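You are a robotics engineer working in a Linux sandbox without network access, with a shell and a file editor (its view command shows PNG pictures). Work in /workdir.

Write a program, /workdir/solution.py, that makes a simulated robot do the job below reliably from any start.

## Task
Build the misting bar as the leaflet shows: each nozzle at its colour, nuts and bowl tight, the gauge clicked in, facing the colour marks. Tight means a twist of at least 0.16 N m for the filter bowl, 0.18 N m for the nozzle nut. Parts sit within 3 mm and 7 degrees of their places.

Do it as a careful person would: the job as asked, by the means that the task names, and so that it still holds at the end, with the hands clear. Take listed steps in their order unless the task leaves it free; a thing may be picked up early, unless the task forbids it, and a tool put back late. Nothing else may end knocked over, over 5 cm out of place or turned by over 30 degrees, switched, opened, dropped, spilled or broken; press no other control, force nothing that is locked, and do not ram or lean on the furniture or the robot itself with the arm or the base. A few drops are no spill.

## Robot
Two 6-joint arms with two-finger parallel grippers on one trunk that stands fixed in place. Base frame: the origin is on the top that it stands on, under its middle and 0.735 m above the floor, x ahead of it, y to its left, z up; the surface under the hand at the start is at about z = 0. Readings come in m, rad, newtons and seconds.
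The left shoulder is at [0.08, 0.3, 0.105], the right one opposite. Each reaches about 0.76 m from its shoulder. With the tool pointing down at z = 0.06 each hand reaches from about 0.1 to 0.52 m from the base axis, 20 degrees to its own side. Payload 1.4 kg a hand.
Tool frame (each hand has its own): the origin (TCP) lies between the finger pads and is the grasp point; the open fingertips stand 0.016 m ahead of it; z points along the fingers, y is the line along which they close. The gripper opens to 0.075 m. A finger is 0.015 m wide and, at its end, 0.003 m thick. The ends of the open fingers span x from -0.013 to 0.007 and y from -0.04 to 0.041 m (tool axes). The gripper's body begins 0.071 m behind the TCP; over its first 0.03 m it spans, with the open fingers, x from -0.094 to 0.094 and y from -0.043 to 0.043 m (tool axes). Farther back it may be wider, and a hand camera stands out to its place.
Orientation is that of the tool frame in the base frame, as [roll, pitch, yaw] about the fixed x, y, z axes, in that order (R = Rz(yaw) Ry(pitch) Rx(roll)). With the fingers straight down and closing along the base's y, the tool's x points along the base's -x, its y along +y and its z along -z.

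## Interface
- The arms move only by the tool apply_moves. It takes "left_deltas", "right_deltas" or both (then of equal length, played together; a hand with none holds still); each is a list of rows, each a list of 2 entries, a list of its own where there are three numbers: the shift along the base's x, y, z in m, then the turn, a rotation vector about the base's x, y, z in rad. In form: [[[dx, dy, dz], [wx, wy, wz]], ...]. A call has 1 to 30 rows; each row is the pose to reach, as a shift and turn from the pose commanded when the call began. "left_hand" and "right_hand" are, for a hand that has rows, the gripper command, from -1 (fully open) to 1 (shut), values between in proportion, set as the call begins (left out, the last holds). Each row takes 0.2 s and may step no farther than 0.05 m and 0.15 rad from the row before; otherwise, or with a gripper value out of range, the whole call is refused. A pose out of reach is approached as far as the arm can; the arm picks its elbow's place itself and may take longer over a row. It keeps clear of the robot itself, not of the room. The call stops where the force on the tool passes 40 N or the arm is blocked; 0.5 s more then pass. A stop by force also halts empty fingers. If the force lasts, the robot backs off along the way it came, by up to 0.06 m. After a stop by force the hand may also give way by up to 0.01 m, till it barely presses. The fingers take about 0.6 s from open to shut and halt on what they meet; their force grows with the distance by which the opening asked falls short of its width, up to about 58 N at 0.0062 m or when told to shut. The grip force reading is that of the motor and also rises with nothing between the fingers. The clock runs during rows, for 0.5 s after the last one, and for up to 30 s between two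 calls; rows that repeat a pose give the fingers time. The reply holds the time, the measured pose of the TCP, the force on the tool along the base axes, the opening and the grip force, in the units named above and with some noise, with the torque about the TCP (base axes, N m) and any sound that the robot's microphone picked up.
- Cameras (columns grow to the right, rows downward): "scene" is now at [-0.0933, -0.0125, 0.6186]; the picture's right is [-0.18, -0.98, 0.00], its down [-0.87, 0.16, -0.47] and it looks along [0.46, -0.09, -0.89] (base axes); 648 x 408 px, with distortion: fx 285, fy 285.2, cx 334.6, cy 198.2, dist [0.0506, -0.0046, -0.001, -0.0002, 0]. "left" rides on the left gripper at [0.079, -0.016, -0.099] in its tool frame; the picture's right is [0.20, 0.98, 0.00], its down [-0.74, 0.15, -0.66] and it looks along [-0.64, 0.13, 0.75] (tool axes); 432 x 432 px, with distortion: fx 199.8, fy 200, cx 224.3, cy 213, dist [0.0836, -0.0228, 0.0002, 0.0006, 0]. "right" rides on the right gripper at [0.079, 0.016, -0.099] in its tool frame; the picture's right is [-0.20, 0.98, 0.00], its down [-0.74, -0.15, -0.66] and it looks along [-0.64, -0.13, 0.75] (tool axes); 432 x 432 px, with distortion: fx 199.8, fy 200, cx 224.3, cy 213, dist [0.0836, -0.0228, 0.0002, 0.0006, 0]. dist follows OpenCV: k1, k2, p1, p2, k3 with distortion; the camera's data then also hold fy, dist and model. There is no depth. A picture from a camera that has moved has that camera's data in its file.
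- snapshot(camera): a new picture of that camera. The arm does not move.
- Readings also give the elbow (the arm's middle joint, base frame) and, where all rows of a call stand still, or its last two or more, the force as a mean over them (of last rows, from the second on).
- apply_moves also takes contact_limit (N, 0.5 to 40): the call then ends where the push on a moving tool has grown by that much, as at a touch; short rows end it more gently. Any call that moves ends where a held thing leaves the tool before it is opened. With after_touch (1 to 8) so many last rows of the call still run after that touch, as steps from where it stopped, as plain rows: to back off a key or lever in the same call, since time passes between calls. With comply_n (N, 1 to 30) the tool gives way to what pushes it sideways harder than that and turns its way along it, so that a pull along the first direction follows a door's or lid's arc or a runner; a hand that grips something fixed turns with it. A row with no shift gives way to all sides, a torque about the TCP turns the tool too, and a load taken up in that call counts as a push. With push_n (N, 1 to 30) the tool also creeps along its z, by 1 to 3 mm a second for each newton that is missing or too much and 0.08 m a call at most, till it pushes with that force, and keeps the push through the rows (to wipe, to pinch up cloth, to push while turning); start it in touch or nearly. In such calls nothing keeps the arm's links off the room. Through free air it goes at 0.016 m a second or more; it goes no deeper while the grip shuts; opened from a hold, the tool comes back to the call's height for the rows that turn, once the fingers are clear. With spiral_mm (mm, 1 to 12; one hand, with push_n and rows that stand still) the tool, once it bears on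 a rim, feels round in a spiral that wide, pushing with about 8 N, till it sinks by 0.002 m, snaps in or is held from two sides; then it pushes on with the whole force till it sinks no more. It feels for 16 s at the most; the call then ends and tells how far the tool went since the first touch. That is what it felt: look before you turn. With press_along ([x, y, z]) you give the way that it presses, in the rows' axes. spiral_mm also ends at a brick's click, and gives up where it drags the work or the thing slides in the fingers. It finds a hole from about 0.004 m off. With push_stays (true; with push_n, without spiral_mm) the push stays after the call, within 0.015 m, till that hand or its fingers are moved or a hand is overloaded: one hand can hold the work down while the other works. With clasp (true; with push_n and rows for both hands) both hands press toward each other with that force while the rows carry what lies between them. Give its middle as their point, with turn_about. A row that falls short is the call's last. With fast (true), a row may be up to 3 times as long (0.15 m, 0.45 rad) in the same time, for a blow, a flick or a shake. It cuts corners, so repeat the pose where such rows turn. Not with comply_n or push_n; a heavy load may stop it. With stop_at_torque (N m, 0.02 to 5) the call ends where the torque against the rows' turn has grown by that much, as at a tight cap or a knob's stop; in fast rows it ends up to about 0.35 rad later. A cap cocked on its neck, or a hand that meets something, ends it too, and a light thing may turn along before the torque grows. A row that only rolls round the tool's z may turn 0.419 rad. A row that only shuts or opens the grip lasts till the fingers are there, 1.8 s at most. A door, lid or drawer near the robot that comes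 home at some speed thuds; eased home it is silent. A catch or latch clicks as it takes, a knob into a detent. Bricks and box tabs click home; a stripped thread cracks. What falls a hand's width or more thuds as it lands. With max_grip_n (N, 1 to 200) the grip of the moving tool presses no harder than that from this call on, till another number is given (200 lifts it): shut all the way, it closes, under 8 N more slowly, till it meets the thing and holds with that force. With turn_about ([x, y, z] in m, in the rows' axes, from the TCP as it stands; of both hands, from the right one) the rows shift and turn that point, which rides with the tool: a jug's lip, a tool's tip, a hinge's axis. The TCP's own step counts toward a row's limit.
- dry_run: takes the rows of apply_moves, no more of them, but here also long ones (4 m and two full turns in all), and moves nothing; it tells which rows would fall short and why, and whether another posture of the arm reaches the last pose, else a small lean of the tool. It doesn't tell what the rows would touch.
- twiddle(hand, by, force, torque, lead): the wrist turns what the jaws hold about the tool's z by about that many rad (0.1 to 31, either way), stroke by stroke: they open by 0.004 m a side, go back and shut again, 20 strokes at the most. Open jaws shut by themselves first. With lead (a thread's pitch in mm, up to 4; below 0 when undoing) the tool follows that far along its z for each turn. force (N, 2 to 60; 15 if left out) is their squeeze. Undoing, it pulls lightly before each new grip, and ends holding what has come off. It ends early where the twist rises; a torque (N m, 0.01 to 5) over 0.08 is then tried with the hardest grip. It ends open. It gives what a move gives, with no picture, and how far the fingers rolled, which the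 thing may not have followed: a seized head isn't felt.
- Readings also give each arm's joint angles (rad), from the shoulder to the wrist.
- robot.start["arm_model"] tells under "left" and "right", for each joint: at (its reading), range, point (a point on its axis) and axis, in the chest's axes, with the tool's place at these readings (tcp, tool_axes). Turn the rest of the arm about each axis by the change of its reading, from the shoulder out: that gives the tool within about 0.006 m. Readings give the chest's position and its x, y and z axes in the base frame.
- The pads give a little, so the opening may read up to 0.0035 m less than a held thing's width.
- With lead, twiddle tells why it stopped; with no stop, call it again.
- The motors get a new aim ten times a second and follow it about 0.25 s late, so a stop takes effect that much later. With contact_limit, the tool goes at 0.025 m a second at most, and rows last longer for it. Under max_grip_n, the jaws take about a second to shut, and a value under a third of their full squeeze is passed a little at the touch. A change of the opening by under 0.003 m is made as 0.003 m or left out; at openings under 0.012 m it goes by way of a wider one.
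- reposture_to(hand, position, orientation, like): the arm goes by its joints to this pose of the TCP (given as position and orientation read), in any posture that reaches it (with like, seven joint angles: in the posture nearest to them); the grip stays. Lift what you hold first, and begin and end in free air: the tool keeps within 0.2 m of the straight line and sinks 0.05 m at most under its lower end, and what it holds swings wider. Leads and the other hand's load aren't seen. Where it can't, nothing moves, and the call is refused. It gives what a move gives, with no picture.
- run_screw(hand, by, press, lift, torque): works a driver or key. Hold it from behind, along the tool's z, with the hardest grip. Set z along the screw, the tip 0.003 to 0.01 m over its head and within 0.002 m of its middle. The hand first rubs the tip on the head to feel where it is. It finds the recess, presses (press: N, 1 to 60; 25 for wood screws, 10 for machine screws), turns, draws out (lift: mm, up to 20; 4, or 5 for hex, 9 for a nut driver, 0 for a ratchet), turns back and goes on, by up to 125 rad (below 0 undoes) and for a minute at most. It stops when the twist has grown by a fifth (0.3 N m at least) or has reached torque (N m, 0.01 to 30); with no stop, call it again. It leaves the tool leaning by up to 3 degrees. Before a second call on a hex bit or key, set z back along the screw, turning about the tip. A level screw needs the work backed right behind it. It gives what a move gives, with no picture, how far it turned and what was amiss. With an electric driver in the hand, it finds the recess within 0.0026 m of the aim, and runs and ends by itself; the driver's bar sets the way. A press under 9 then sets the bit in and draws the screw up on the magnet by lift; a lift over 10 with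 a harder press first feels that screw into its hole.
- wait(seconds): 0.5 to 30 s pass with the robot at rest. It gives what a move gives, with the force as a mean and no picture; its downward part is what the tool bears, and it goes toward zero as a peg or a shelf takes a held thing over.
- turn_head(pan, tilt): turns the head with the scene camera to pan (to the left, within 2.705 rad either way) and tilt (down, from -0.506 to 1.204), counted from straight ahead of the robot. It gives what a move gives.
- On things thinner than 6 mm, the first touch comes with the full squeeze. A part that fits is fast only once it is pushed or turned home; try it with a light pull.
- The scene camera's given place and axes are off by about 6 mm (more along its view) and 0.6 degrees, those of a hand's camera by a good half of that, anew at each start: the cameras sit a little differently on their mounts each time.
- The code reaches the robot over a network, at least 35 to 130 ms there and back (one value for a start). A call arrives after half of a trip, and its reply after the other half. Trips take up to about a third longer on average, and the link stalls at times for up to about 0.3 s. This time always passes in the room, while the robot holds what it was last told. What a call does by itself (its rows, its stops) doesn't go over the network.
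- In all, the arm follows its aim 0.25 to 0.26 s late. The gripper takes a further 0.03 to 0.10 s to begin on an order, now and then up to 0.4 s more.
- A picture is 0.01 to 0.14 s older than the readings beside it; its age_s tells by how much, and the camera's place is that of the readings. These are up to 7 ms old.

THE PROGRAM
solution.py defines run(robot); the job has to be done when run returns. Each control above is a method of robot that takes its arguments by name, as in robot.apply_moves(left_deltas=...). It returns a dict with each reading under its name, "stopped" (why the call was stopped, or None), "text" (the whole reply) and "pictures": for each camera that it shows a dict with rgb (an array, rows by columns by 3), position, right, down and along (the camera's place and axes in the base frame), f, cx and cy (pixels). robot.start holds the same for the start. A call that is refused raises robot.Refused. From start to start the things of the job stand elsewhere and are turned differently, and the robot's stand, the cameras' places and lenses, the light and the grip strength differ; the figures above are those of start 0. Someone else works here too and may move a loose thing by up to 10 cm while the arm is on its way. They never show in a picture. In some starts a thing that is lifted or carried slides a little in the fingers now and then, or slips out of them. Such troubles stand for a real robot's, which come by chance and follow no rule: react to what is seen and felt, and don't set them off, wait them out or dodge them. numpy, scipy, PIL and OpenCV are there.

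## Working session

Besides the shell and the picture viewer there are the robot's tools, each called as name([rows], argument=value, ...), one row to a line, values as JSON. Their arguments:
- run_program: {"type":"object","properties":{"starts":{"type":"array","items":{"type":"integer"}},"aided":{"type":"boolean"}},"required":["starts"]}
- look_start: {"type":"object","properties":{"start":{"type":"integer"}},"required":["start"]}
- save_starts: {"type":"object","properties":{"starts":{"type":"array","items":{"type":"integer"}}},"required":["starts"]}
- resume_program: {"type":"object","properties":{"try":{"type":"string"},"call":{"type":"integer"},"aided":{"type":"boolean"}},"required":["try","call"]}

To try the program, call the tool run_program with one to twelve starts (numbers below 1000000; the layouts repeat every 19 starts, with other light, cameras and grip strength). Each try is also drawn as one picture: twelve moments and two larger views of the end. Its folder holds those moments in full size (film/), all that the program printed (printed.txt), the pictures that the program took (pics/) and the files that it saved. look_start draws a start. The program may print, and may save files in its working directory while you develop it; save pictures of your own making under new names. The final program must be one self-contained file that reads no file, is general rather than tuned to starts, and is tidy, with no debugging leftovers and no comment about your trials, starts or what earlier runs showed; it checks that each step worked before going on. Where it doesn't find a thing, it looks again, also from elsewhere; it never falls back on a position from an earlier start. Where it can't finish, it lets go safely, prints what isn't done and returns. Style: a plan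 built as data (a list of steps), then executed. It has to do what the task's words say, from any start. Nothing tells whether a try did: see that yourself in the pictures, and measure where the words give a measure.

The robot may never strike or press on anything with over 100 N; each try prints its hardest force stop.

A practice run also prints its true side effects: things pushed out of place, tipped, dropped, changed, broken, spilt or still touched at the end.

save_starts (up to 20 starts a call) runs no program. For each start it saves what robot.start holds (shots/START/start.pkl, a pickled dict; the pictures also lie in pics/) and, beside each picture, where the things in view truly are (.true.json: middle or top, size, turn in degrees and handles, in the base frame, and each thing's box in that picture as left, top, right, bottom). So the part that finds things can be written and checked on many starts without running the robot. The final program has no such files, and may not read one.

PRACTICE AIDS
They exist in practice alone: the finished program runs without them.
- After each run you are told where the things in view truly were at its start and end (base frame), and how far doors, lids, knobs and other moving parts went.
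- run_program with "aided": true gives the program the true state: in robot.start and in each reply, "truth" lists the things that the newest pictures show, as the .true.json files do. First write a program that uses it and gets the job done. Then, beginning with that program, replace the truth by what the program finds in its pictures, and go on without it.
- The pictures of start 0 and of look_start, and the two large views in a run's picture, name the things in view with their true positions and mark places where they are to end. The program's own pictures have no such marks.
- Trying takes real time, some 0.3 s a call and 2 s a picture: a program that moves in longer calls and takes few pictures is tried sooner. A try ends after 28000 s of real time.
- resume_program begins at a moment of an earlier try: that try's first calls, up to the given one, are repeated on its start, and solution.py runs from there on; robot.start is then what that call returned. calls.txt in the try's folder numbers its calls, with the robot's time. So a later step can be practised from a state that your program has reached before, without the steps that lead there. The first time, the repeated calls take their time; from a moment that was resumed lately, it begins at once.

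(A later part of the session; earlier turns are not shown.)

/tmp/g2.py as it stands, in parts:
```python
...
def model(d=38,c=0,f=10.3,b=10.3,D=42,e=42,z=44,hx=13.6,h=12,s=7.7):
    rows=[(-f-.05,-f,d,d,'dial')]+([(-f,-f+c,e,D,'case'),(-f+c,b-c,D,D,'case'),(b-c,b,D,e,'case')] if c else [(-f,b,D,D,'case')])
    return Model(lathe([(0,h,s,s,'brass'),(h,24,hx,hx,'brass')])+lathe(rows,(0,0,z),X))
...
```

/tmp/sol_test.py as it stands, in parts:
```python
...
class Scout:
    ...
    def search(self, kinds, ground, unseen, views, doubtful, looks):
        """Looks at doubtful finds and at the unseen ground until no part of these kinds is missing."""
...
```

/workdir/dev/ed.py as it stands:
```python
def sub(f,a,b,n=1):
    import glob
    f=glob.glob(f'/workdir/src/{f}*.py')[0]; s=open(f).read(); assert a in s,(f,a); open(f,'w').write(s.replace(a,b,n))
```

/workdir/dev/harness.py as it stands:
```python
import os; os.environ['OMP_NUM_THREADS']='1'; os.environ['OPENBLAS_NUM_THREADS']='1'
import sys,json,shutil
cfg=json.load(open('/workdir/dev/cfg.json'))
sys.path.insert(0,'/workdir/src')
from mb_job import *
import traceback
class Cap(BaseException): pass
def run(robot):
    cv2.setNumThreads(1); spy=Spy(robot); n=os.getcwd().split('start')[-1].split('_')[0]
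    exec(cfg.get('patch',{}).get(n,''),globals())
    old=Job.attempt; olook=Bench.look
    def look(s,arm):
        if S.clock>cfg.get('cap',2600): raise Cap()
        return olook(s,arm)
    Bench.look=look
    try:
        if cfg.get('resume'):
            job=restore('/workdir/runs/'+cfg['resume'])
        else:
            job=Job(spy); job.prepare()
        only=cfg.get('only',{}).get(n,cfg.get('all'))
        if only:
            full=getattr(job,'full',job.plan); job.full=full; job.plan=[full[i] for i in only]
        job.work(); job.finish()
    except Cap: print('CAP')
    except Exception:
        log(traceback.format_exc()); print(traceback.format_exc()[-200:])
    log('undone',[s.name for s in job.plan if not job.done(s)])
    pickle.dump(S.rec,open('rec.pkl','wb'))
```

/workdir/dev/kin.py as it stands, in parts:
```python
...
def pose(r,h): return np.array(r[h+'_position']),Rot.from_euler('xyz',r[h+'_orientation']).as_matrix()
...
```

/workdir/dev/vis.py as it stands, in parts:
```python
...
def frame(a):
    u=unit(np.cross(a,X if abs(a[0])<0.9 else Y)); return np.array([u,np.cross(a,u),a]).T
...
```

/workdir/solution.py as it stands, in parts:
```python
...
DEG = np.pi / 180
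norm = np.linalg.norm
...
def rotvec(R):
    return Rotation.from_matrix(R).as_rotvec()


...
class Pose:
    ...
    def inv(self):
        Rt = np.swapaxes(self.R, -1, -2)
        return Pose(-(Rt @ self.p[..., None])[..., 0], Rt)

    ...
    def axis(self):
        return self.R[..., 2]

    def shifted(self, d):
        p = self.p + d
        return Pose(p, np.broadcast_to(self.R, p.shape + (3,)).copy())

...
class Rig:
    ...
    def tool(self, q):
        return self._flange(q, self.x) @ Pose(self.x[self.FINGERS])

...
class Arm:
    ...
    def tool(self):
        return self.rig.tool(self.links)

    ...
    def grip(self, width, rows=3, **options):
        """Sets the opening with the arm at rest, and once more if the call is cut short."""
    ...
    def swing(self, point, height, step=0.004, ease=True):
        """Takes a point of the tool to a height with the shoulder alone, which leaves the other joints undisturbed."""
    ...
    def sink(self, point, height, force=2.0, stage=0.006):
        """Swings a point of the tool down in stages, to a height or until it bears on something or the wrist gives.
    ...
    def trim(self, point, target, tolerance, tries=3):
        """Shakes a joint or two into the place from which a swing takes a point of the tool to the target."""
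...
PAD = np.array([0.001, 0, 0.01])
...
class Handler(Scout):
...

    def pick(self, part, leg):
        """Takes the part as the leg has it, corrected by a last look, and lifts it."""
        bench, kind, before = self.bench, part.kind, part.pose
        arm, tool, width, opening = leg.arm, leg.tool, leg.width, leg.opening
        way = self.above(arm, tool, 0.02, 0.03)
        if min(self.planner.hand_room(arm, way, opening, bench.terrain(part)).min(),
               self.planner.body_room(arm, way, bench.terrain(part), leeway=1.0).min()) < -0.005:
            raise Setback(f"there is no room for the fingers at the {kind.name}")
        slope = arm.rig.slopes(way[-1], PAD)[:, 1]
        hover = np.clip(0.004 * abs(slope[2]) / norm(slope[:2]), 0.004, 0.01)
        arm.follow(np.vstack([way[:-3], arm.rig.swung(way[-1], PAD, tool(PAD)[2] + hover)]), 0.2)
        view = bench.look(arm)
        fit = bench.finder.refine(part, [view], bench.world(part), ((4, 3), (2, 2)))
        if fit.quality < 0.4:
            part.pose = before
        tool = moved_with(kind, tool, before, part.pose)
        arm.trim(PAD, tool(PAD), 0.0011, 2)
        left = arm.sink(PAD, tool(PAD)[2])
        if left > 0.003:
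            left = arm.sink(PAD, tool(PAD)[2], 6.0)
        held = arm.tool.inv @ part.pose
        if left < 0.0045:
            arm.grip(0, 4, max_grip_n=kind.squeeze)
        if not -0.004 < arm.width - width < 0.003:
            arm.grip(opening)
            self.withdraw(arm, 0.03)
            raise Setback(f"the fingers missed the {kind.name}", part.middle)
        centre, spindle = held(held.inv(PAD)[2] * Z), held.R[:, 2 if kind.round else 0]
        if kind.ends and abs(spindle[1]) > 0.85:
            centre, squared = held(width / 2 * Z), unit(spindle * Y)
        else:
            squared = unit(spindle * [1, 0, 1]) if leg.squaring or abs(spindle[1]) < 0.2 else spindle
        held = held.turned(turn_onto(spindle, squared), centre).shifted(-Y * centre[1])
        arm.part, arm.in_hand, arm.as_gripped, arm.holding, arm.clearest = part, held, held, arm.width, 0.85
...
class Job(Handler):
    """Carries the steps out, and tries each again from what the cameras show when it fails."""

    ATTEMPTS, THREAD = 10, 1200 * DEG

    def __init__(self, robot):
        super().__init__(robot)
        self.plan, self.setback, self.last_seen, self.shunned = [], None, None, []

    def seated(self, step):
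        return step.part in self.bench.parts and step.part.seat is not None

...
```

```bash
cd /workdir; cp old/solution_v2.py solution.py; ls -d runs/024*; grep -n '!!!\|stopped' runs/024_start109/log.txt | grep -v torque | cut -c1-260
```

```text
runs/024_start109
118:[118 238s c49] !!! has moved
139:[141 290s c55] !!! the bowl is not where it was
458:[432 816s c105] !!! the fingers missed the green nozzle
470:[443 841s c108] !!! the fingers missed the green nozzle
482:[455 868s c110] !!! the fingers missed the green nozzle
495:[467 886s c112] !!! the fingers missed the green nozzle
507:[479 915s c115] !!! the fingers missed the green nozzle
520:[492 942s c117] !!! the fingers missed the green nozzle
532:[503 960s c120] !!! the fingers missed the green nozzle
545:[515 978s c122] !!! the fingers missed the green nozzle
```

```bash
cd /workdir; cmp solution.py old/solution_v2.py && echo same; sed -n '432,562p' runs/024_start109/log.txt | cut -c1-175
```

```text
same
[401 755s c101] --- leg right tilt -100 style 5 (0, 0) total 6.9 [-0.43 -0.09  2.32  0.92  1.61 -0.52] (array([240.2,  -2.1,  18.8]), False)
[403 766s c101] cal right 0.76 204 [2.2] 12 0 
[403 766s c101] recheck 1.66 green nozzle [ 208.8 -401.6   15.7] tip 99 | err [ 1.8 -0.6 -1.3] tilt 99 yaw 124.0 true [ 207. -401.   17.]
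[405 768s c101] last 0.76 green nozzle [ 209.  -401.2   16.3] tip 99 | err [ 2.  -0.2 -0.7] tilt 99 yaw 124.0 true [ 207. -401.   17.]
[406 771s c101]    trim [0.7 1.1] [4, 5] [-0.   0.7] [-0.   0.7]
[407 773s c101]     sink 3.4 0.3 3.0
[408 774s c101]     sink 0.6 0.6 3.2
[408 774s c101] pick at [-2.1 -0.1  0.6] [ 0.1  0.4 -0.2]
[409 775s c101] gripped 0.0166 0.0178
[411 777s c101]    doubt hold 0.47 0.8
[411 777s c102] held 0.71 [-0.4 -0.3  0. ] [-0.7 -1.3  3.6] green nozzle [ 211.  -403.5   46.9] tip 101 | err [ 1.   0.5 -0.1] tilt 101 yaw 122.0 true [ 210. -404.   47.]
[413 782s c103] held 0.74 [ 0.  -0.2 -0. ] [-0.1 -0.1  0.5] green nozzle [215.    6.4  42.7] tip 99 | err [ 3.  -0.6  0.7] tilt 98 yaw 90.0 true [212.   7.  42.]
[416 786s c103]     sink 5.7 0.0 0.2
[417 787s c103]     sink 5.2 0.2 2.8
[417 787s c103] put down 0.2 tip 99
[419 790s c104] --- leg left tilt -70 style 4 (0, 0) total 4.5 [1.16 0.11 2.16 0.51 1.87 0.5 ] (array([256.6, 208.8,  26. ]), True)
[422 801s c105] cal left 0.64 453 [5.2] 18 5 
[422 801s c105] recheck 1.80 green nozzle [217.7  -3.1  16.8] tip 99 | err [ 3.7 -2.1  0.8] tilt 99 yaw 88.0 true [214.  -1.  16.]
[424 803s c105] last 0.70 green nozzle [218.6  -3.8  17.1] tip 99 | err [ 4.6 -2.8  1.1] tilt 99 yaw 88.0 true [214.  -1.  16.]
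[425 806s c105]    trim [ 2.6 -0.1] [3, 4] [-0.   1.1] [-0.   1.1]
[426 808s c105]     sink 5.1 0.2 -0.2
[427 809s c105]     sink 3.7 0.2 2.4
[428 810s c105]     sink 3.6 0.3 4.9
[429 811s c105]     sink 3.6 0.4 7.3
[429 811s c105] pick at [ 0.7 -1.9  3.6] [-0.6 -1.3 -0.5]
[430 813s c105] gripped 0.0166 0.0117
[432 816s c105] !!! the fingers missed the green nozzle
[432 816s c105] ===== green nozzle on its strainer
[432 816s c107] --- leg right tilt 60 style 4 (0, 0) total 4.6 [ 1.53  0.66  1.64  1.19  2.19 -0.98] (array([256.6, 208.8,  26. ]), True)
[435 828s c107] cal right 0.84 332 [3.3] 13 0 
[435 828s c107] recheck 1.69 green nozzle [213.9  -1.7  16.3] tip 98 | err [ 0.9  0.3 -0.7] tilt 99 yaw 99.0 true [213.  -2.  17.]
[437 831s c108] last 0.84 green nozzle [214.4  -1.2  16.9] tip 99 | err [ 1.4  0.8 -0.1] tilt 99 yaw 99.0 true [213.  -2.  17.]
[438 834s c108]    trim [ 2.8 -0.2] [4, 5] [0.1 0.4] [0.1 0.4]
[439 836s c108]     sink 6.7 -0.8 1.2
[440 837s c108]     sink 5.5 3.5 2.6
[441 838s c108]     sink 5.0 4.6 2.9
[441 838s c108] pick at [ 4.  -3.2  5. ] [-1.2 -1.7  0.5]
[441 838s c108] gripped 0.0237 0.0117
[443 841s c108] !!! the fingers missed the green nozzle
[443 841s c108] ===== green nozzle on its strainer
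[443 841s c109] --- leg left tilt -55 style 4 (0, 0) total 4.7 [ 1.23 -0.04  2.43  0.14  1.98  0.39] (array([256.6, 208.8,  26. ]), True)
[446 854s c110] cal left 0.57 470 [5.7] 19 4 
[446 854s c110] recheck 1.77 green nozzle [217.2  -5.3  16.8] tip 99 | err [ 4.2 -3.3 -0.2] tilt 99 yaw 99.0 true [213.  -2.  17.]
[448 856s c110] last 0.82 green nozzle [217.9  -6.3  18.3] tip 99 | err [ 4.9 -4.3  1.3] tilt 99 yaw 99.0 true [213.  -2.  17.]
[449 860s c110]    trim [2.8 0.3] [3, 4] [-0.2  0.8] [-0.2  0.8]
[450 861s c110]     sink 8.0 0.5 1.0
[451 862s c110]     sink 3.3 -0.2 1.9
[452 864s c110]     sink 2.8 2.7 2.3
[452 864s c110] pick at [ 1.8 -4.4  2.8] [-1.1 -1.5  0.4]
[453 865s c110] gripped 0.0166 0.0117
[455 868s c110] !!! the fingers missed the green nozzle
[455 868s c110] ===== green nozzle on its strainer
[455 868s c112] --- leg left tilt -70 style 4 (0, 0) total 5.6 [1.14 0.11 2.14 0.49 1.82 0.39] (array([256.6, 208.8,  26. ]), True)
[457 871s c112] cal left 0.67 420 [2.] 20 4 
[457 871s c112] recheck 1.71 green nozzle [214.3  -4.9  16.7] tip 100 | err [ 2.3 -1.9 -0.3] tilt 99 yaw 92.0 true [212.  -3.  17.]
[459 874s c112] last 0.69 green nozzle [216.   -7.   17.1] tip 99 | err [ 4.  -4.   0.1] tilt 99 yaw 92.0 true [212.  -3.  17.]
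[460 877s c112]    trim [ 3.2 -1.4] [3, 4] [0.6 0.5] [0.6 0.5]
[461 879s c112]     sink 4.6 -0.0 0.1
[462 880s c112]     sink 3.7 0.3 2.7
[463 881s c112]     sink 3.7 0.1 5.4
[464 882s c112]     sink 3.5 0.2 7.8
[464 882s c112] pick at [ 0.2 -1.4  3.5] [-1.1 -1.2 -0.5]
[465 884s c112] gripped 0.0166 0.0117
[467 886s c112] !!! the fingers missed the green nozzle
[467 886s c113] ===== green nozzle on its strainer
[467 886s c114] --- leg right tilt 70 style 4 (0, 0) total 5.0 [ 1.45  0.64  1.57  1.22  2.02 -0.91] (array([256.6, 208.8,  26. ]), True)
[470 899s c115] cal right 0.83 277 [2.7] 14 0 
[470 899s c115] recheck 1.61 green nozzle [208.9  -5.   15.9] tip 99 | err [ 0.9  0.  -1.1] tilt 99 yaw -172.0 true [208.  -5.  17.]
[472 902s c115] last 0.80 green nozzle [209.8  -4.9  15.9] tip 98 | err [ 1.8  0.1 -1.1] tilt 99 yaw -172.0 true [208.  -5.  17.]
[474 908s c115]    trim [ 2.8 -1.5] [3, 4] [0.8 1.4] [3, 4] [0.4 0.8]
[475 910s c115]     sink 7.3 -0.7 -0.1
[476 911s c115]     sink 5.6 0.5 3.1
[477 913s c115]     sink 5.3 3.5 4.7
[477 913s c115] pick at [ 1.5 -3.2  5.3] [-1.7 -1.2  0.7]
[477 913s c115] gripped 0.0237 0.0117
[479 915s c115] !!! the fingers missed the green nozzle
[479 915s c115] ===== green nozzle on its strainer
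[479 915s c117] --- leg left tilt -70 style 4 (0, 0) total 4.6 [1.13 0.08 2.19 0.45 1.71 0.18] (array([256.6, 208.8,  26. ]), True)
[482 928s c117] cal left 0.70 409 [3.6] 21 4 
[482 928s c117] recheck 1.77 green nozzle [210.8  -8.1  16.9] tip 100 | err [ 2.8 -3.1 -0.1] tilt 99 yaw -172.0 true [208.  -5.  17.]
[484 930s c117] last 0.69 green nozzle [212.1  -9.6  17.4] tip 100 | err [ 4.1 -4.6  0.4] tilt 99 yaw -172.0 true [208.  -5.  17.]
[485 933s c117]    trim [ 1.1 -1.9] [3, 5] [-0.5  0.9] [-0.5  0.9]
[486 935s c117]     sink 4.3 0.2 -0.2
[487 936s c117]     sink 3.3 0.1 2.1
[488 937s c117]     sink 3.2 -0.0 4.4
[489 938s c117]     sink 3.0 0.4 6.3
[489 938s c117] pick at [ 1.1 -1.7  3. ] [-1.  -0.9 -0.1]
[490 939s c117] gripped 0.0166 0.0117
[492 942s c117] !!! the fingers missed the green nozzle
[492 942s c117] ===== green nozzle on its strainer
[492 942s c119] --- leg left tilt -55 style 4 (0, 0) total 4.6 [ 1.18 -0.06  2.48  0.03  1.81  0.18] (array([256.6, 208.8,  26. ]), True)
[494 946s c119] cal left 0.62 427 [3.3] 22 4 
[494 946s c120] recheck 1.79 green nozzle [210.4  -8.3  16.6] tip 99 | err [ 2.4 -2.3  0.6] tilt 99 yaw -170.0 true [208.  -6.  16.]
[496 948s c120] last 0.82 green nozzle [212.  -10.6  17.7] tip 99 | err [ 4.  -4.6  1.7] tilt 99 yaw -170.0 true [208.  -6.  16.]
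[497 952s c120]    trim [ 1.2 -2.9] [3] [-0.2  0.4] [-0.2  0.4]
[498 953s c120]     sink 8.6 0.1 1.6
[499 954s c120]     sink 3.4 0.1 1.9
[500 956s c120]     sink 3.0 2.2 2.6
[500 956s c120] pick at [ 1.5 -3.4  3. ] [-1.8 -0.8 -0.6]
[501 957s c120] gripped 0.0166 0.0117
[503 960s c120] !!! the fingers missed the green nozzle
[503 960s c120] ===== green nozzle on its strainer
[503 960s c121] --- leg left tilt -70 style 4 (0, 0) total 5.7 [1.12 0.1  2.17 0.44 1.7  0.15] (array([256.6, 208.8,  26. ]), True)
[505 963s c122] cal left 0.75 433 [1.4] 23 4 
[505 963s c122] recheck 1.73 green nozzle [209.4  -7.3  16.8] tip 99 | err [ 1.4 -1.3  0.8] tilt 99 yaw -172.0 true [208.  -6.  16.]
[507 966s c122] last 0.72 green nozzle [211.4  -9.4  16.6] tip 99 | err [ 3.4 -3.4  0.6] tilt 99 yaw -172.0 true [208.  -6.  16.]
[508 969s c122]    trim [ 1.5 -2.5] [3, 5] [ 0.1 -0.2] [ 0.1 -0.2]
[509 970s c122]     sink 7.4 0.3 0.2
[510 972s c122]     sink 4.3 -0.3 2.4
[511 973s c122]     sink 4.0 0.4 5.1
[512 974s c122]     sink 4.0 0.2 7.9
[512 974s c122] pick at [ 0.4 -0.9  4. ] [-0.8 -0.5 -1.1]
[513 975s c122] gripped 0.0166 0.0117
[515 978s c122] !!! the fingers missed the green nozzle
[515 978s c122] ===== green nozzle on its strainer
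[515 978s c124] --- leg right tilt 70 style 4 (0, 0) total 6.8 [ 1.42  0.71  1.45  1.33  1.97 -0.76] (array([256.6, 208.8,  26. ]), True)
[518 991s c124] cal right 0.87 265 [3.5] 15 0 
[518 991s c124] recheck 1.64 green nozzle [206.4  -6.8  15.8] tip 99 | err [ 0.4  0.2 -1.2] tilt 99 yaw -167.0 true [206.  -7.  17.]
[520 993s c124] last 0.78 green nozzle [207.3  -5.6  16.7] tip 98 | err [ 1.3  1.4 -0.3] tilt 99 yaw -167.0 true [206.  -7.  17.]
[521 996s c124]    trim [ 3.9 -0.6] [4, 5] [0.5 0.3] [0.5 0.3]
[522 998s c124]     sink 5.7 -0.3 0.3
[523 999s c124]     sink 4.4 1.0 3.3
[524 1000s c124]     sink 4.5 1.6 5.6
[525 1001s c125]     sink 4.0 5.3 4.6
[525 1001s c125] pick at [ 1.9 -5.3  4. ] [-2.8 -2.2  0.8]
[526 1003s c125] gripped 0.0112 0.0117
[528 1004s c125] held 0.85 [ 0.9 -0.3  1.7] [ 0.3 -1.2 -0.2] green nozzle [206.5  -5.2  47.4] tip 97 | err [ 0.5  0.8 -0.6] tilt 98 yaw -168.0 true [206.  -6.  48.]
[530 1009s c125]    doubt hold 0.74 0.3
[530 1009s c126] held 0.74 [-0.  -0.2  0.2] [ 0.2  0.2 -0.3] green nozzle [248.1 212.   57.1] tip 19 | err [2.1 2.  1.1] tilt 20 yaw -122.0 true [246. 210.  56.]
[530 1009s c126]    sight 0.67 304 [0.3 0.2 0.5] [ 0.04  0.2  -0.17]
[530 1009s c126]   over [0.4 0.1 0. ] turn 0.5 lean 20 tool 45
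```

```bash
cd /workdir; python3 - <<'E'
import re,glob
for f in sorted(glob.glob('runs/019_*/log.txt')+glob.glob('runs/021_*/log.txt')+glob.glob('runs/024_*/log.txt')):
    leg=None
    for l in open(f):
        if '--- leg' in l: leg=re.search(r'leg (\w)\w+ tilt (-?\d+) style (\d+)',l).groups(); last=None; sinks=[]
        elif '] last ' in l: last=l
        elif 'pick at' in l: at=re.search(r'pick at \[(.*?)\]',l).group(1)
        elif '] gripped' in l and last and 'nozzle' in last and int(re.search(r'tip (\d+)',last).group(1))>80:
            w,e=map(float,l.split()[-2:]); pos=re.search(r'nozzle \[(.*?)\]',last).group(1).split(); err=re.search(r'err \[(.*?)\]',last)
            if not f.startswith('runs/024'): print(f[5:8],f[14:-8],*leg,'at',at,'| w',round(w*1e3,1),round(e*1e3,1),'OK' if -.004<w-e<.003 else 'MISS','| pos',pos[0][:3],pos[1][:4],'err',err and ' '.join(err.group(1).split()))
E
sed -n '1,95p' src/m7_plan.py
```

```text
019 58 r 100 6 at -0.4  0.  -1.  | w 16.5 17.8 OK | pos 287 -402 err 1.6 0.5 -0.6
019 58 l -70 4 at  0.2 -0.1  1.9 | w 10.6 11.7 OK | pos 219 -12. err 1.9 -2.4 1.7
019 59 r 105 6 at -0.1 -0.9 -0.6 | w 16.5 17.8 OK | pos 188 -495 err 1.4 -1.1 0.6
019 59 l -65 4 at -0.2  0.   2.8 | w 10.6 11.7 OK | pos 190 -14. err 3.1 -3.3 -1.
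019 60 r -100 6 at  6.1 -2.4  8.4 | w 44.0 17.8 MISS | pos 152 -314 err 0.7 0.1 -0.6
019 66 r 70 4 at  0.7 -0.5  3.3 | w 10.9 11.7 OK | pos 332 -413 err 0.5 -0.8 -1.1
019 66 r 60 4 at -0.1 -3.   5.3 | w 24.1 11.7 MISS | pos 207 -506 err 1.8 -0.3 0.9
019 66 r -65 4 at -0.2 -0.5  2.4 | w 10.9 11.7 OK | pos 210 -505 err 4.4 -0.9 1.2
019 67 r -70 4 at  0.3 -1.3  1.4 | w 10.5 11.7 OK | pos 209 -463 err 1.9 -1.5 0.3
019 67 r 110 4 at  0.5 -1.1 -0.2 | w 10.9 11.7 OK | pos 273 -342 err 0.3 -0.4 0.4
019 67 l -70 4 at  0.2 -0.8  1.8 | w 10.5 11.7 OK | pos 236 -3.4 err 0.4 -2.4 -0.1
019 70 l -70 4 at  0.  -0.5  1.3 | w 10.6 11.7 OK | pos 210 -130 err 3.6 -0. 0.
019 71 l -90 6 at 0.4 0.4 0.6 | w 16.6 17.8 OK | pos 454 67.6 err 0.5 -0.4 -3.
019 71 l -70 4 at -0.5 -0.7  2.7 | w 10.7 11.7 OK | pos 238 1.3 err 2.7 -3.7 0.4
019 71 r -90 6 at  0.5  0.3 -0.8 | w 16.6 17.8 OK | pos 207 -401 err 0.7 -0. 0.7
019 71 l -70 4 at -0.2 -0.1  2.8 | w 10.7 11.7 OK | pos 237 -3.6 err 2.9 -2.6 1.2
019 71 r -95 6 at 0.2 0.1 0.2 | w 16.6 17.8 OK | pos 208 -257 err 1.4 0.5 0.6
019 71 l -70 4 at  0.5 -0.5  2.9 | w 10.8 11.7 OK | pos 274 -181 err 1.4 -1.9 -0.3
021 77 r 100 5 at -0.3  0.2 -0.  | w 16.6 17.8 OK | pos 287 -403 err 1.8 -0.3 -1.
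021 77 l -70 4 at  0.3 -1.1  1.4 | w 10.7 11.7 OK | pos 237 -15. err 1.7 -1.8 1.6
021 78 r 105 6 at  0.7 -0.2 -0.8 | w 16.3 17.8 OK | pos 187 -496 err 0.6 -2.1 -0.6
021 78 l -70 4 at 0.1 0.  0.8 | w 10.6 11.7 OK | pos 165 6.8 err 0.8 -0.2 1.3
021 85 r 60 4 at 3.1 0.4 4.3 | w 11.0 11.7 OK | pos 207 -505 err 0.6 0.2 0.6
021 90 r -95 6 at  0.3  0.7 -1.3 | w 16.8 17.8 OK | pos 208 -401 err 1.5 -0.5 -0.1
021 90 l -70 4 at -0.2  0.1  3.  | w 10.8 11.7 OK | pos 234 -24. err 3.5 -2.4 0.5
021 90 r -95 6 at  0.  -0.8 -0.4 | w 16.6 17.8 OK | pos 209 -257 err 2.3 0.4 0.1
021 90 l -70 4 at -0.   0.3  1.9 | w 10.8 11.7 OK | pos 271 -181 err 1.4 -3.5 -0.4
021 90 l 95 6 at -0.9  0.5  2.8 | w 13.2 17.8 MISS | pos 248 205. err 3.7 0.5 -4.4
021 95 r -95 6 at -0.7 -0.2 -0.8 | w 16.8 17.8 OK | pos 206 -283 err 0.5 0.9 1.2
021 95 l -70 4 at  0.  -0.2  0.6 | w 10.9 11.7 OK | pos 273 -179 err 0.3 -1.1 0.3
021 98 r -115 9 at -1.7  0.1  4.4 | w 16.8 17.8 OK | pos 150 -316 err -1.3 -1.5 0.7
021 98 l -70 4 at  0.2 -1.3  2.5 | w 10.7 11.7 OK | pos 188 -10. err 3.2 -3.4 2.2
021 98 r -95 6 at 5.2 0.7 5.6 | w 29.6 17.8 MISS | pos 156 -264 err 1.4 0.4 0.6
021 98 r -95 10 at  0.4 -0.4  0.3 | w 16.8 17.8 OK | pos 157 -264 err 2.2 0.1 0.2
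021 98 l -65 4 at -0.2  0.6  0.6 | w 10.7 11.7 OK | pos 281 -212 err 0.7 -1. -0.2
from m6_arm import *  # dev

# ---------------------------------------------------------------- planning: clearances, routes, grasps

UNDERSIDE = unit(np.array([way for way in itertools.product((-1, 0, 1), (-1, 0, 1), (-1, 0)) if any(way)], float))


@functools.lru_cache(None)
def hand_points(width, fine=False):
    """Points all over the hand at an opening in mm, and the clearance that each must keep."""
    sections = np.array([(s[0][2], s[0][0], s[3][0], s[0][1], s[3][1]) for s in FINGER_SECTIONS[::-1]], float)
    points = []
    for z in range(16, -69, -2) if fine else (16, 9, 1, -10, -23, -36, -52, -68):
        back, front, inner, outer = (np.interp(z, sections[:, 0], column) for column in sections.T[1:])
        points += [(x, side * (width / 2 + y), z) for side in (-1, 1) for y in (inner, outer)
                   for x in np.linspace(back, front, int((front - back) / (2 if fine else 7 - z / 10)) + 2)]
    points += itertools.product(np.linspace(-96, 8, 6), np.linspace(-45, 45, 5), [-70])
    points += itertools.product((-96, -44, 8), (-45, 0, 45), (-100, -135, -170))
    points += itertools.product((40, 70, 96), (-36, 0, 36), (-76, -100, -130))
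    points = np.array(points) * MM
    return points, (np.interp(points[:, 2], [-0.06, 0.016], [6, 0.3]) + np.interp(points[:, 0], [-0.09, -0.03], [6, 0])) * MM


def balls(hand, q):
    """The arm as balls, from the shoulder to the fingertips: centres and radii."""
    tool, (root, elbow, forearm, wrist, motor) = chain(hand, q)
    centres = [root, (2 * root + elbow) / 3, (root + 2 * elbow) / 3, elbow, (elbow + forearm) / 2, forearm, wrist, motor,
               tool([-0.044, 0, -0.1]), tool([0.079, 0, -0.099]), tool([-0.02, 0, -0.04]), tool.p]
    return np.stack(centres, -2), np.array([50, 45, 45, 55, 50, 50, 45, 40, 60, 30, 50, 30]) * MM


def self_room(hand, q):
    """Distance of the hand's corners from its own upper arm, the column and the feet of the arms."""
    def from_rod(a, b):
        a, way = np.atleast_2d(a)[:, None], np.atleast_2d(b - a)[:, None]
        share = np.clip(((corners - a) * way).sum(-1) / (way**2).sum(-1), 0, 1)
        return norm(corners - a - share[..., None] * way, axis=-1)

    tool, (root, elbow, *_) = chain(hand, q)
    half = np.array([(-5, 34, -6), (-35, 22, -44), (-78, 50, -63), (-6, 48, -64), (-46, 20, -126)])
    corners = tool(np.r_[half, half * [1, -1, 1], [(81, -17 * SIDE[hand], -118), (42, -19 * SIDE[hand], -95)]] * MM)
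    beyond = abs(np.stack([corners[..., 0] - 0.06, abs(corners[..., 1]) - 0.3, corners[..., 2]], -1)) - [0.053, 0.122, 0.079]
    return np.min([from_rod(root, elbow) - 0.065, from_rod(0.018 * X, np.array([-0.198, 0, 0.5])) - 0.064,
                   norm(np.maximum(beyond, 0), axis=-1) + np.minimum(beyond.max(-1), 0)], (0, 2))


@dataclass
class Grasps:
    """The ways to hold a kind of part: tool poses in its frame, with width, tilt from its axis, style, cost,
    and whether the closing fingers turn the part square."""
    tool: Pose
    width: np.ndarray
    tilt: np.ndarray
    style: np.ndarray
    cost: np.ndarray
    squaring: np.ndarray


@functools.lru_cache(None)
def grasps_of(kind):
    """The grasps that keep the fingers off the part's shoulders. Those down at its stem, those that slant across
    a flange and those by its ends are for when it lies."""
    rows, style = [], 0
    for hold in kind.holds:
        pads = hand_points(round(hold.width), True)[0]
        ways = [(spin, over, 0) for spin in ((0,) if kind.round else (0, 180)) for over in hold.overs]
        for spin, over, slant in ways + [(0, over, slant) for over in hold.overs[:2] for slant in (-21, 21) if hold.flange]:
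            style, lying = style + 1, slant or hold.level < kind.stem[0]
            for tilt in np.array([tilt for tilt in range(-175, 181, 5) if not lying or 80 <= abs(tilt) <= 135]) * DEG:
                R = about(Z, spin * DEG) @ about(X, slant * DEG) @ about(Y, -tilt) @ DOWN
                tool = Pose(hold.level * MM * Z + R @ np.array([-1, 0, over - 16]) * MM, R)
                slip = (3 + 3 * abs(np.sin(tilt))) * MM * (not slant)
                if kind.model.distance(np.r_[tool(pads), tool(pads) - slip * Z]).min() > -0.8 * MM:
                    cost = 0.5 * (1 - over / hold.overs[0]) + 0.7 * bool(slant)
                    rows.append((tool.p, R, hold.width * MM, tilt, style, cost, not hold.flange))
    length, lying = kind.model.points[:, 2].max(), about(Y, kind.parkings[-1][0] * DEG)
    for over, R in itertools.product(kind.ends, lying.T @ about(Z, np.array([90, -90]) * DEG) @ DOWN):
        style += 1
        rows.append((length / 2 * Z + R @ np.array([-1, 0, over - 16]) * MM, R, length, 90 * DEG, style, 1.0, False))
    p, R, *rest = map(np.array, zip(*rows))
    return Grasps(Pose(p, R), *rest)


@dataclass(eq=False)
class Leg:
    """One carry of a part: the arm, the tool pose that takes it, its width there, the fingers' opening,
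    whether they turn it square, and the station to which it goes."""
    arm: Arm
    tool: Pose
    width: float
    opening: float
    squaring: bool
    station: "Station"
```

```bash
cd /workdir; grep -n "def rate" -A112 src/m7_plan.py | cut -d- -f2- | cut -c1-150
```

```text
236:    def rate(self, arm, tools, width, station, terrain, leeway=0.0):
        """Cost of using each of these tool poses at the station; infinite where the arm cannot.

        leeway, from 0 to 1, eats into the safety margins."""
        cost = np.full(len(tools.p), np.inf)
        i = np.flatnonzero((tools.axis[:, 2] < 0.1 * leeway - 0.35) & (abs(tools.R[:, 2, 1]) < 0.65))
        if not len(i):
            return cost
        q, lifted = arm.rig.joints(tools[i]), arm.rig.joints(tools[i].shifted(station.lift * Z))
        reach = np.minimum(joint_room(q), joint_room(lifted) + 0.04)
        i, q, lifted, reach = (values[reach > 0.09 - 0.05 * leeway] for values in (i, q, lifted, reach))
        raised = lifted - np.outer(station.rise / norm((tools.p[i] - shoulder(arm.hand))[:, :2], axis=1), SHOULDER)
        for each in np.unique(width[i]):
            k = width[i] == each
            spare = np.min([self.hand_room(arm, q[k], each + station.gap, terrain) + 0.003 * leeway]
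                           + [self.body_room(arm, at[k], terrain, False, leeway) for at in (q, lifted, raised)], 0)
            if not station.hole:
                spare[self.snags(tools[i[k]], each, station.gap, terrain)] = 0
            lean, sight = angle_between(tools.axis[i[k]], -Z), tools.R[i[k], 2] @ unit(arm.rig.mount.p)
            cost[i[k]] = (np.where(spare > 0, 0.8 * np.exp(-np.maximum(spare, 0) / 0.002), np.inf)
                          + 1.5 * np.exp(-reach[k] / 0.15) + 0.8 * lean**2 + 3 * tools.R[i[k], 2, 1] ** 2
                          + 0.05 * q[k, 5] ** 2 + 0.5 * (q[k, 4] - np.pi / 2) ** 2 + 3 * np.minimum(q[k, 1] + 0.1, 0) ** 2
                          + 4 * np.minimum(sight - 0.5, 0) ** 2 + 8 * np.maximum(sight - 0.92, 0) * station.filling)
        return cost

    @staticmethod
    def spins(kind, pose, count=24):
        """The poses that are the same to this kind of part, beginning with the one whose y is level."""
        if not kind.round:
            return Pose(pose.p[None], pose.R[None])
        level = turn_onto(Z, pose.axis) @ about(Z, np.arctan2(pose.axis[1], pose.axis[0]))
        return Pose(np.tile(pose.p, (count, 1)), level @ about(Z, np.arange(count) * 2 * np.pi / count))

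    def options(self, arm, kind, station, terrain, leeway):
        """For each grasp of the kind, its least cost at the station and the tool pose that has it.

        A hole costs more where the arm's swing runs across it, or where the gauge would hide its own stem."""
        grasps, spins = grasps_of(kind), self.spins(kind, station.pose, 72 if leeway else 24)
        tools = spins[:, None] @ grasps.tool
        usable = np.broadcast_to((abs(grasps.tilt) <= station.tilt + 1e-6) & (grasps.squaring | (not station.askew)),
                                 tools.p.shape[:2])
        cost, widths = np.full(usable.shape, np.inf), np.broadcast_to(grasps.width, usable.shape)
        cost[usable] = self.rate(arm, tools[usable], widths[usable], station, terrain, leeway)
        if station.hole:
            lever = station.pose.p - shoulder(arm.hand)
            sideslip = station.hole.depth * abs(lever[2]) / norm(lever[:2])
            cost += 500 * max(sideslip - 0.0048, 0) + 1.2 * (kind is GAUGE) * (grasps.tilt < -20 * DEG)
        return cost.min(0), tools[cost.argmin(0), np.arange(cost.shape[1])]

    def first_leg(self, kind, source, goal, tiers, options, shunned):
        """The arm, grasp, tool pose and station of the first carry on the best way from source to goal, or None.

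        tiers: groups of stations on the way, each tried only if those before offer no good way.
        options: gives each arm's options at a station. shunned: (arm, tool pose) of grasps that have failed."""
        grasps = grasps_of(kind)
        leaning = abs((grasps.tilt[:, None] - grasps.tilt + np.pi) % (2 * np.pi) - np.pi)
        leaning[grasps.style[:, None] != grasps.style] = np.inf
        stations, takes, puts, leg = [], [], [], None
        for good, tier in zip((3.5, 7.0, np.inf), itertools.chain([[source, goal]], tiers)):
            for station in tier:
                found = options(station)
                penalty = np.where(leaning <= station.slack + 1e-6, 2.5 * np.minimum(leaning, 1), np.inf)
                stations.append(station)
                takes.append(np.array([cost + grasps.cost for cost, _ in found]))
                puts.append(np.array([(cost + penalty).min(1) + station.cost for cost, _ in found]))
                if station is source:
                    tools = [tool for _, tool in found]
                    for arm, tool in shunned:
                        a = self.arms.index(arm)
                        takes[0][a] += 1.5 * (norm(tools[a].minus(tool)[:, 3:], axis=1) < 12 * DEG)
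            legs = np.array([[(take + put).min() for put in puts] for take in takes])
            rest = np.where(np.arange(len(stations)) == 1, 0, np.inf)
            for _ in range(3):
                rest[2:] = (legs + rest).min(1)[2:]
            best = (legs[0] + rest).argmin()
            total = legs[0, best] + rest[best]
            if total < np.inf:
                a, g = np.unravel_index((takes[0] + puts[best]).argmin(), takes[0].shape)
                leg = self.arms[a], g, tools[a][g], stations[best]
                S.total = total  # dev
            if total < good:
                break
        return leg

    def way(self, part, goal, tiers, terrain, shunned):
        """The first leg of the best way for a part to the goal, or None.

        Where no square grasp fits, the fingers come askew and turn the part as they close."""
        kind = part.kind
        centre, pivot = part.pose(kind.holds[0].level * MM * Z), Z if kind.round else part.pose.R[:, 0]
        options = functools.lru_cache(None)(
            lambda station, leeway: [self.options(arm, kind, station, terrain, leeway) for arm in self.arms])
        for leeway, skew in ((0, 0), (0.5, 0), (1, 0), (1, 25), (1, -25), (1, 45), (1, -45)):
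            source = Station(part.pose.turned(about(pivot, skew * DEG), centre),
                             gap=0.013 + 0.0003 * abs(skew) * kind.round, askew=bool(skew))
            leg = self.first_leg(kind, source, goal, tiers, lambda s: options(s, leeway * (s in (source, goal))), shunned)
            if leg:
                (arm, grasp, tool, station), grasps = leg, grasps_of(kind)
                width = grasps.width[grasp]
                S.grasp = grasp, leeway, skew  # dev
                return Leg(arm, tool, width, min(width + source.gap, arm.OPEN), grasps.squaring[grasp], station)
        return None

    def put_pose(self, arm, station, terrain):
        """The best tool pose for putting the held part at the station, or None."""
        kind, in_hand = arm.part.kind, arm.in_hand
        leans = np.arange(-station.slack, station.slack + 1e-6, 5 * DEG)
        tools = self.spins(kind, station.pose)[:, None] @ Pose(np.zeros((len(leans), 3)), about(in_hand.R[1], leans)) @ in_hand.inv
        tools = Pose(tools.p.reshape(-1, 3), tools.R.reshape(-1, 3, 3))
        if not station.hole:
            parts = tools @ in_hand
            tools = tools.shifted((station.pose(kind.model.centre) - parts(kind.model.centre)) * [1, 1, 0])
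            points = (tools @ in_hand)(kind.model.points)
```

```bash
cd /workdir; cat > dev/probe_text.py <<'E'
def run(robot):
    s = robot.start
    print("stopped:", s.get("stopped"))
    print("\n".join(l[:400] for l in s["text"].split("\n") if not l.startswith(("right_", "chest", "head"))))
E
cp dev/probe_text.py solution.py
```

```text
(no output)
```

resume_program(try="023_start109", call=196)

```text
start 109: the program ran to its end; ended at 452 s after 0 calls; force stops 0; side effects: none; picture: runs/025_start109/film.png
truly, at the start (base frame, m): filter screen middle [0.343, 0.322, 0.036], turned 133.0 degrees; thimble strainer middle [0.147, 0.293, 0.011], turned 133.0 degrees; red mist nozzle middle [0.217, -0.337, 0.025], turned -74.0 degrees; thimble strainer middle [0.278, 0.201, 0.02], turned 114.0 degrees; yellow mist nozzle middle [0.268, -0.232, 0.025], turned -83.0 degrees; thimble strainer middle [0.402, 0.336, 0.02], turned -138.0 degrees; thimble strainer middle [0.245, 0.098, 0.02], turned -172.0 degrees; blue mist nozzle middle [0.207, -0.258, 0.016], turned 60.0 degrees; filter bowl middle [0.28, 0.366, 0.033], turned 104.0 degrees; pressure gauge middle [0.467, 0.299, 0.019], turned 63.0 degrees; nozzle nut middle [0.355, -0.249, 0.02], turned 166.0 degrees; nozzle nut middle [0.337, -0.413, 0.02], turned 63.0 degrees; nozzle nut middle [0.465, -0.264, 0.02], turned -162.0 degrees; nozzle nut middle [0.517, -0.349, 0.02], turned 41.0 degrees; yellow t-shirt middle [0.337, -0.561, 0.031], its own corners (two of the hem, then the upper outer ends) [[0.348, -0.593, 0.009], [0.355, -0.567, 0.001], [0.423, -0.503, 0.001], [0.237, -0.588, 0.002]], the middle of its top edge [0.32, -0.517, 0.002], 21% lying open; misting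 bar middle [0.37, -0.016, 0.044], turned -90.0 degrees
truly, at the end (base frame, m): filter screen middle [0.374, 0.12, 0.095], turned 128.0 degrees; thimble strainer middle [0.147, 0.293, 0.011], turned 133.0 degrees; red mist nozzle middle [0.217, -0.337, 0.025], turned -74.0 degrees; thimble strainer middle [0.278, 0.201, 0.02], turned 114.0 degrees; yellow mist nozzle middle [0.268, -0.232, 0.025], turned -83.0 degrees; thimble strainer middle [0.333, 0.28, 0.016], turned -92.0 degrees; green mist nozzle middle [0.207, -0.401, 0.017], turned 124.0 degrees; thimble strainer middle [0.245, 0.098, 0.02], turned -172.0 degrees; blue mist nozzle middle [0.207, -0.258, 0.017], turned 59.0 degrees; filter bowl middle [0.375, 0.12, 0.099], turned 1.0 degrees; pressure gauge middle [0.467, 0.299, 0.019], turned 63.0 degrees; nozzle nut middle [0.355, -0.249, 0.02], turned 166.0 degrees; nozzle nut middle [0.337, -0.413, 0.02], turned 63.0 degrees; nozzle nut middle [0.465, -0.264, 0.02], turned -162.0 degrees; nozzle nut middle [0.517, -0.349, 0.02], turned 41.0 degrees; misting bar work board middle [0.355, -0.02, 0.015], turned -90.0 degrees
stopped: None
clock: 451.9
left_position: [0.1595, 0.2933, 0.0766]
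left_orientation: [-3.032, 0.005, -2.524]
left_wrist_force: [1.2, -1.5, 1.4]
left_moment: [0.07, -0.01, -0.05]
left_width: 0.0323
left_finger_force: 0.1
left_joint angles: [-0.26, -0.59, 0.0, 2.433, 1.255, 1.47, 0.36]
left_elbow: [-0.063, 0.267, 0.3239]
left hand out of reach, approached as far as the arm can: row 9 (row 9: the arm would meet the robot's body; short by 0.008 m and 0.105 rad)
left joints allow a turn about the tool's z of: [0.349, 0.0]
```

resume_program(try="023_start109", call=238)

```text
start 109: the program ran to its end; ended at 531 s after 0 calls; force stops 0; side effects: mb strainer2 is still touched; picture: runs/026_start109/film.png
truly, at the start (base frame, m): filter screen middle [0.343, 0.322, 0.036], turned 133.0 degrees; thimble strainer middle [0.147, 0.293, 0.011], turned 133.0 degrees; red mist nozzle middle [0.217, -0.337, 0.025], turned -74.0 degrees; thimble strainer middle [0.278, 0.201, 0.02], turned 114.0 degrees; yellow mist nozzle middle [0.268, -0.232, 0.025], turned -83.0 degrees; thimble strainer middle [0.402, 0.336, 0.02], turned -138.0 degrees; thimble strainer middle [0.245, 0.098, 0.02], turned -172.0 degrees; blue mist nozzle middle [0.207, -0.258, 0.016], turned 60.0 degrees; filter bowl middle [0.28, 0.366, 0.033], turned 104.0 degrees; pressure gauge middle [0.467, 0.299, 0.019], turned 63.0 degrees; nozzle nut middle [0.355, -0.249, 0.02], turned 166.0 degrees; nozzle nut middle [0.337, -0.413, 0.02], turned 63.0 degrees; nozzle nut middle [0.465, -0.264, 0.02], turned -162.0 degrees; nozzle nut middle [0.517, -0.349, 0.02], turned 41.0 degrees; yellow t-shirt middle [0.337, -0.561, 0.031], its own corners (two of the hem, then the upper outer ends) [[0.348, -0.593, 0.009], [0.355, -0.567, 0.001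], [0.423, -0.503, 0.001], [0.237, -0.588, 0.002]], the middle of its top edge [0.32, -0.517, 0.002], 21% lying open; misting bar middle [0.37, -0.016, 0.044], turned -90.0 degrees
truly, at the end (base frame, m): filter screen middle [0.374, 0.12, 0.095], turned 128.0 degrees; thimble strainer middle [0.374, -0.008, 0.074], turned -73.0 degrees; red mist nozzle middle [0.217, -0.337, 0.025], turned -74.0 degrees; thimble strainer middle [0.278, 0.201, 0.02], turned 114.0 degrees; yellow mist nozzle middle [0.268, -0.232, 0.025], turned -83.0 degrees; thimble strainer middle [0.332, 0.28, 0.032], turned -93.0 degrees; green mist nozzle middle [0.207, -0.401, 0.017], turned 124.0 degrees; thimble strainer middle [0.245, 0.098, 0.02], turned -172.0 degrees; blue mist nozzle middle [0.207, -0.258, 0.017], turned 59.0 degrees; filter bowl middle [0.375, 0.12, 0.099], turned 1.0 degrees; pressure gauge middle [0.467, 0.299, 0.019], turned 63.0 degrees; nozzle nut middle [0.355, -0.249, 0.02], turned 166.0 degrees; nozzle nut middle [0.337, -0.413, 0.02], turned 63.0 degrees; nozzle nut middle [0.465, -0.264, 0.02], turned -162.0 degrees; nozzle nut middle [0.517, -0.349, 0.02], turned 41.0 degrees; misting bar middle [0.37, -0.016, 0.044], turned -90.0 degrees
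stopped: None
clock: 530.9
left_position: [0.3411, 0.2853, 0.0532]
left_orientation: [-2.835, -0.525, -2.911]
left_wrist_force: [-0.9, -0.1, -3.2]
left_moment: [-0.03, -0.05, 0.0]
left_width: 0.017
left_finger_force: 19.4
left_joint angles: [-0.157, 0.675, 0.0, 1.45, 1.52, 1.229, 0.066]
left_elbow: [0.243, 0.329, 0.3109]
left hand out of reach, approached as far as the arm can: row 3 (row 3: joint 4 at its end (1 is at the shoulder); short by 0.009 m and 0.017 rad)
left joints allow a turn about the tool's z of: [0.349, -1.92]
```

```bash
cd /workdir; cp old/solution_v2.py solution.py
```

```text
(no output)
```

```bash
cd /workdir; cat > /tmp/e2.py <<'E'
import sys; sys.path.insert(0,'/workdir/dev')
from ed import sub
sub('ma','''    def pick(self, part, leg):
        """Takes the part as the leg has it, corrected by a last look, and lifts it."""
''','''    @staticmethod
    def close_on(arm, part, tool):
        """Lowers the fingers round the part and shuts them if they get down. Returns its pose in the tool's frame."""
        arm.trim(PAD, tool(PAD), 0.0011, 2)
        left = arm.sink(PAD, tool(PAD)[2])
        if left > 0.003:
            left = arm.sink(PAD, tool(PAD)[2], 6.0)
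        log("pick at", mm(arm.tool(PAD) - tool(PAD)), (rotvec(arm.tool.R @ tool.R.T) / DEG).round(1))  # dev
        held = arm.tool.inv @ part.pose
        if left < 0.006:
            arm.grip(0, 4, max_grip_n=part.kind.squeeze)
        return held

    def pick(self, part, leg):
        """Takes the part as the leg has it, corrected by a last look, and lifts it.

        Fingers that catch a lying part's flange instead of its body try once more a little farther from it."""
''')
sub('ma','''        arm.trim(PAD, tool(PAD), 0.0011, 2)
        left = arm.sink(PAD, tool(PAD)[2])
        if left > 0.003:
            left = arm.sink(PAD, tool(PAD)[2], 6.0)
        log("pick at", mm(arm.tool(PAD) - tool(PAD)), (rotvec(arm.tool.R @ tool.R.T) / DEG).round(1))  # dev
        held = arm.tool.inv @ part.pose
        if left < 0.0045:
            arm.grip(0, 4, max_grip_n=kind.squeeze)
        log("gripped", arm.width, width)  # dev
''','''        held = self.close_on(arm, part, tool)
        flange = max(kind.model.points, key=lambda point: norm(point[:2]))
        if abs(part.pose.axis[2]) < 0.4 and arm.shut and max(width + 0.003, 2 * norm(flange[:2]) - 0.003) < arm.width:
            log("   on the flange", arm.width)  # dev
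            shift = np.copysign(0.005, held.inv(PAD)[2] - flange[2]) * part.pose.axis * [1, 1, 0]
            part.pose, tool = part.pose.shifted(shift), tool.shifted(shift)
            arm.grip(opening)
            arm.swing(PAD, arm.tool(PAD)[2] + hover)
            held = self.close_on(arm, part, tool)
        log("gripped", arm.width, width)  # dev
''')
sub('mb','ATTEMPTS, THREAD = 10,','ATTEMPTS, THREAD = 14,')
E
python3 /tmp/e2.py; sed -n '137,157p' src/m3_models.py; ls runs/024_start109/ckpt | tr '\n' ' '; echo '{"cap":3800,"resume":"024_start109/ckpt/0401.pkl","all":[8]}' > dev/cfg.json; cp dev/harness.py solution.py
```

```text
STRAINER = Kind("strainer", Model(lathe([(0, 3, 5.5, 10.3, "gauze"), (3, 16.2, 10.3, 10.3, "gauze"),
                                         (16.2, 20.9, 18, 18, "white"), (20.9, 20.95, 6.6, 6.6, "bore")])),
                PALE, (0, 39, 76, 180), (Hold(17.8, 18.6, (5.5, 3.5, 1.8, 0.5), True),), ((76, 20),), 22, (4.5,),
                tuple(STRAINER_RACK), (16.2, 10.3))
NUT = Kind("nut", Model(lathe([(0.45, 0.5, 20, 20, "pit"), (0.5, 17.2, 29, 29, "black"),
                               (17.2, 20.3, 29, 26.6, "black"), (20.3, 20.35, 12.8, 12.8, "pit")])),
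           DARK, (0, 28, 90, 180), (Hold(28.5, 11, (7, 4)),), ((0, 25), (90, 10)), 20, (8,), turning=(28.5, 5, 28, 40))
SCREEN = Kind("screen", Model(lathe([(0, 0.5, 22.4, 22.4, "mesh"), (0.5, 5, 22.9, 22.9, "band"),
                                     (5, 24.2, 22.4, 22.4, "mesh"), (24.2, 28.8, 22.9, 22.9, "band"),
                                     (28.8, 48, 22.4, 22.4, "mesh"), (48, 52.5, 22.9, 22.9, "band"),
                                     (52.5, 53, 22.4, 22.4, "mesh")])),
              PALE, (0, 90), (Hold(22.6, 42, (12, 6)),), ((0, 10), (90, 20)), 15, (7,))
BOWL = Kind("bowl", Model(lathe([(-0.05, 0, 36.8, 36.8, "pit"), (0, 16, 48.5, 48.5, "black"),
                                 (16, 57, 42.5, 42.5, "glass"), (57, 60, 42.5, 37, "glass")])),
            DARK, (0, 93, 180), (Hold(48.5, 9, (6,)), Hold(42, 34, (12,))), ((0, 20), (93, 20)), 20,
            turning=(42, 32, 22, 30))
DIAL = Model(lathe([(-10.35, -10.3, 38.1, 38.1, "dial"), (-10.3, -8.7, 38.2, 42, "case"), (-8.7, 9, 42, 42, "case"),
                    (9, 10.4, 42, 39.2, "case")], (0, 0, 43.8), X))
GAUGE = Kind("gauge", Model(lathe([(0, 12.5, 7.7, 7.7, "brass"), (12.5, 24, 13.3, 13.3, "brass")]) + DIAL.pieces),
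             DARK, (0, -90, 90), (Hold(42, 44, (10, 6)),), ((-90, 20), (90, 20)), 30, (), tuple(GAUGE_BLOCK + STRAINER_RACK),
             (12, 7.7), round=False)
0059.pkl 0116.pkl 0141.pkl 0183.pkl 0221.pkl 0254.pkl 0285.pkl 0318.pkl 0347.pkl 0377.pkl 0401.pkl 0432.pkl 0443.pkl 0455.pkl 0467.pkl 0479.pkl 0492.pkl 0503.pkl 0515.pkl 0562.pkl 
```

resume_program(try="024_start109", call=401, aided=true)

```text
start 109: the program ran to its end; ended at 889 s after 76 calls; force stops 0; side effects: none; picture: runs/027_start109/film.png
truly, at the start (base frame, m): filter screen middle [0.343, 0.322, 0.036], turned 133.0 degrees; thimble strainer middle [0.147, 0.293, 0.011], turned 133.0 degrees; red mist nozzle middle [0.217, -0.337, 0.025], turned -74.0 degrees; thimble strainer middle [0.278, 0.201, 0.02], turned 114.0 degrees; yellow mist nozzle middle [0.268, -0.232, 0.025], turned -83.0 degrees; thimble strainer middle [0.402, 0.336, 0.02], turned -138.0 degrees; thimble strainer middle [0.245, 0.098, 0.02], turned -172.0 degrees; blue mist nozzle middle [0.207, -0.258, 0.016], turned 60.0 degrees; filter bowl middle [0.28, 0.366, 0.033], turned 104.0 degrees; pressure gauge middle [0.467, 0.299, 0.019], turned 63.0 degrees; nozzle nut middle [0.355, -0.249, 0.02], turned 166.0 degrees; nozzle nut middle [0.337, -0.413, 0.02], turned 63.0 degrees; nozzle nut middle [0.465, -0.264, 0.02], turned -162.0 degrees; nozzle nut middle [0.517, -0.349, 0.02], turned 41.0 degrees; yellow t-shirt middle [0.337, -0.561, 0.031], its own corners (two of the hem, then the upper outer ends) [[0.348, -0.593, 0.009], [0.355, -0.567, 0.001], [0.423, -0.503, 0.001], [0.237, -0.588, 0.002]], the middle of its top edge [0.32, -0.517, 0.002], 21% lying open; misting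 bar middle [0.37, -0.016, 0.044], turned -90.0 degrees
truly, at the end (base frame, m): filter screen middle [0.375, 0.12, 0.095], turned 129.0 degrees; red mist nozzle middle [0.374, -0.009, 0.096], turned -145.0 degrees; yellow mist nozzle middle [0.374, -0.064, 0.096], turned -76.0 degrees; green mist nozzle middle [0.374, -0.121, 0.096], turned -138.0 degrees; thimble strainer middle [0.374, -0.177, 0.074], turned 163.0 degrees; blue mist nozzle middle [0.207, -0.258, 0.017], turned 59.0 degrees; filter bowl middle [0.375, 0.12, 0.099], turned 101.0 degrees; pressure gauge middle [0.467, 0.299, 0.019], turned 63.0 degrees; nozzle nut middle [0.355, -0.249, 0.02], turned 166.0 degrees; nozzle nut middle [0.337, -0.413, 0.02], turned 63.0 degrees; nozzle nut middle [0.465, -0.264, 0.02], turned -162.0 degrees; nozzle nut middle [0.517, -0.349, 0.02], turned 41.0 degrees
The misting bar is built.
```

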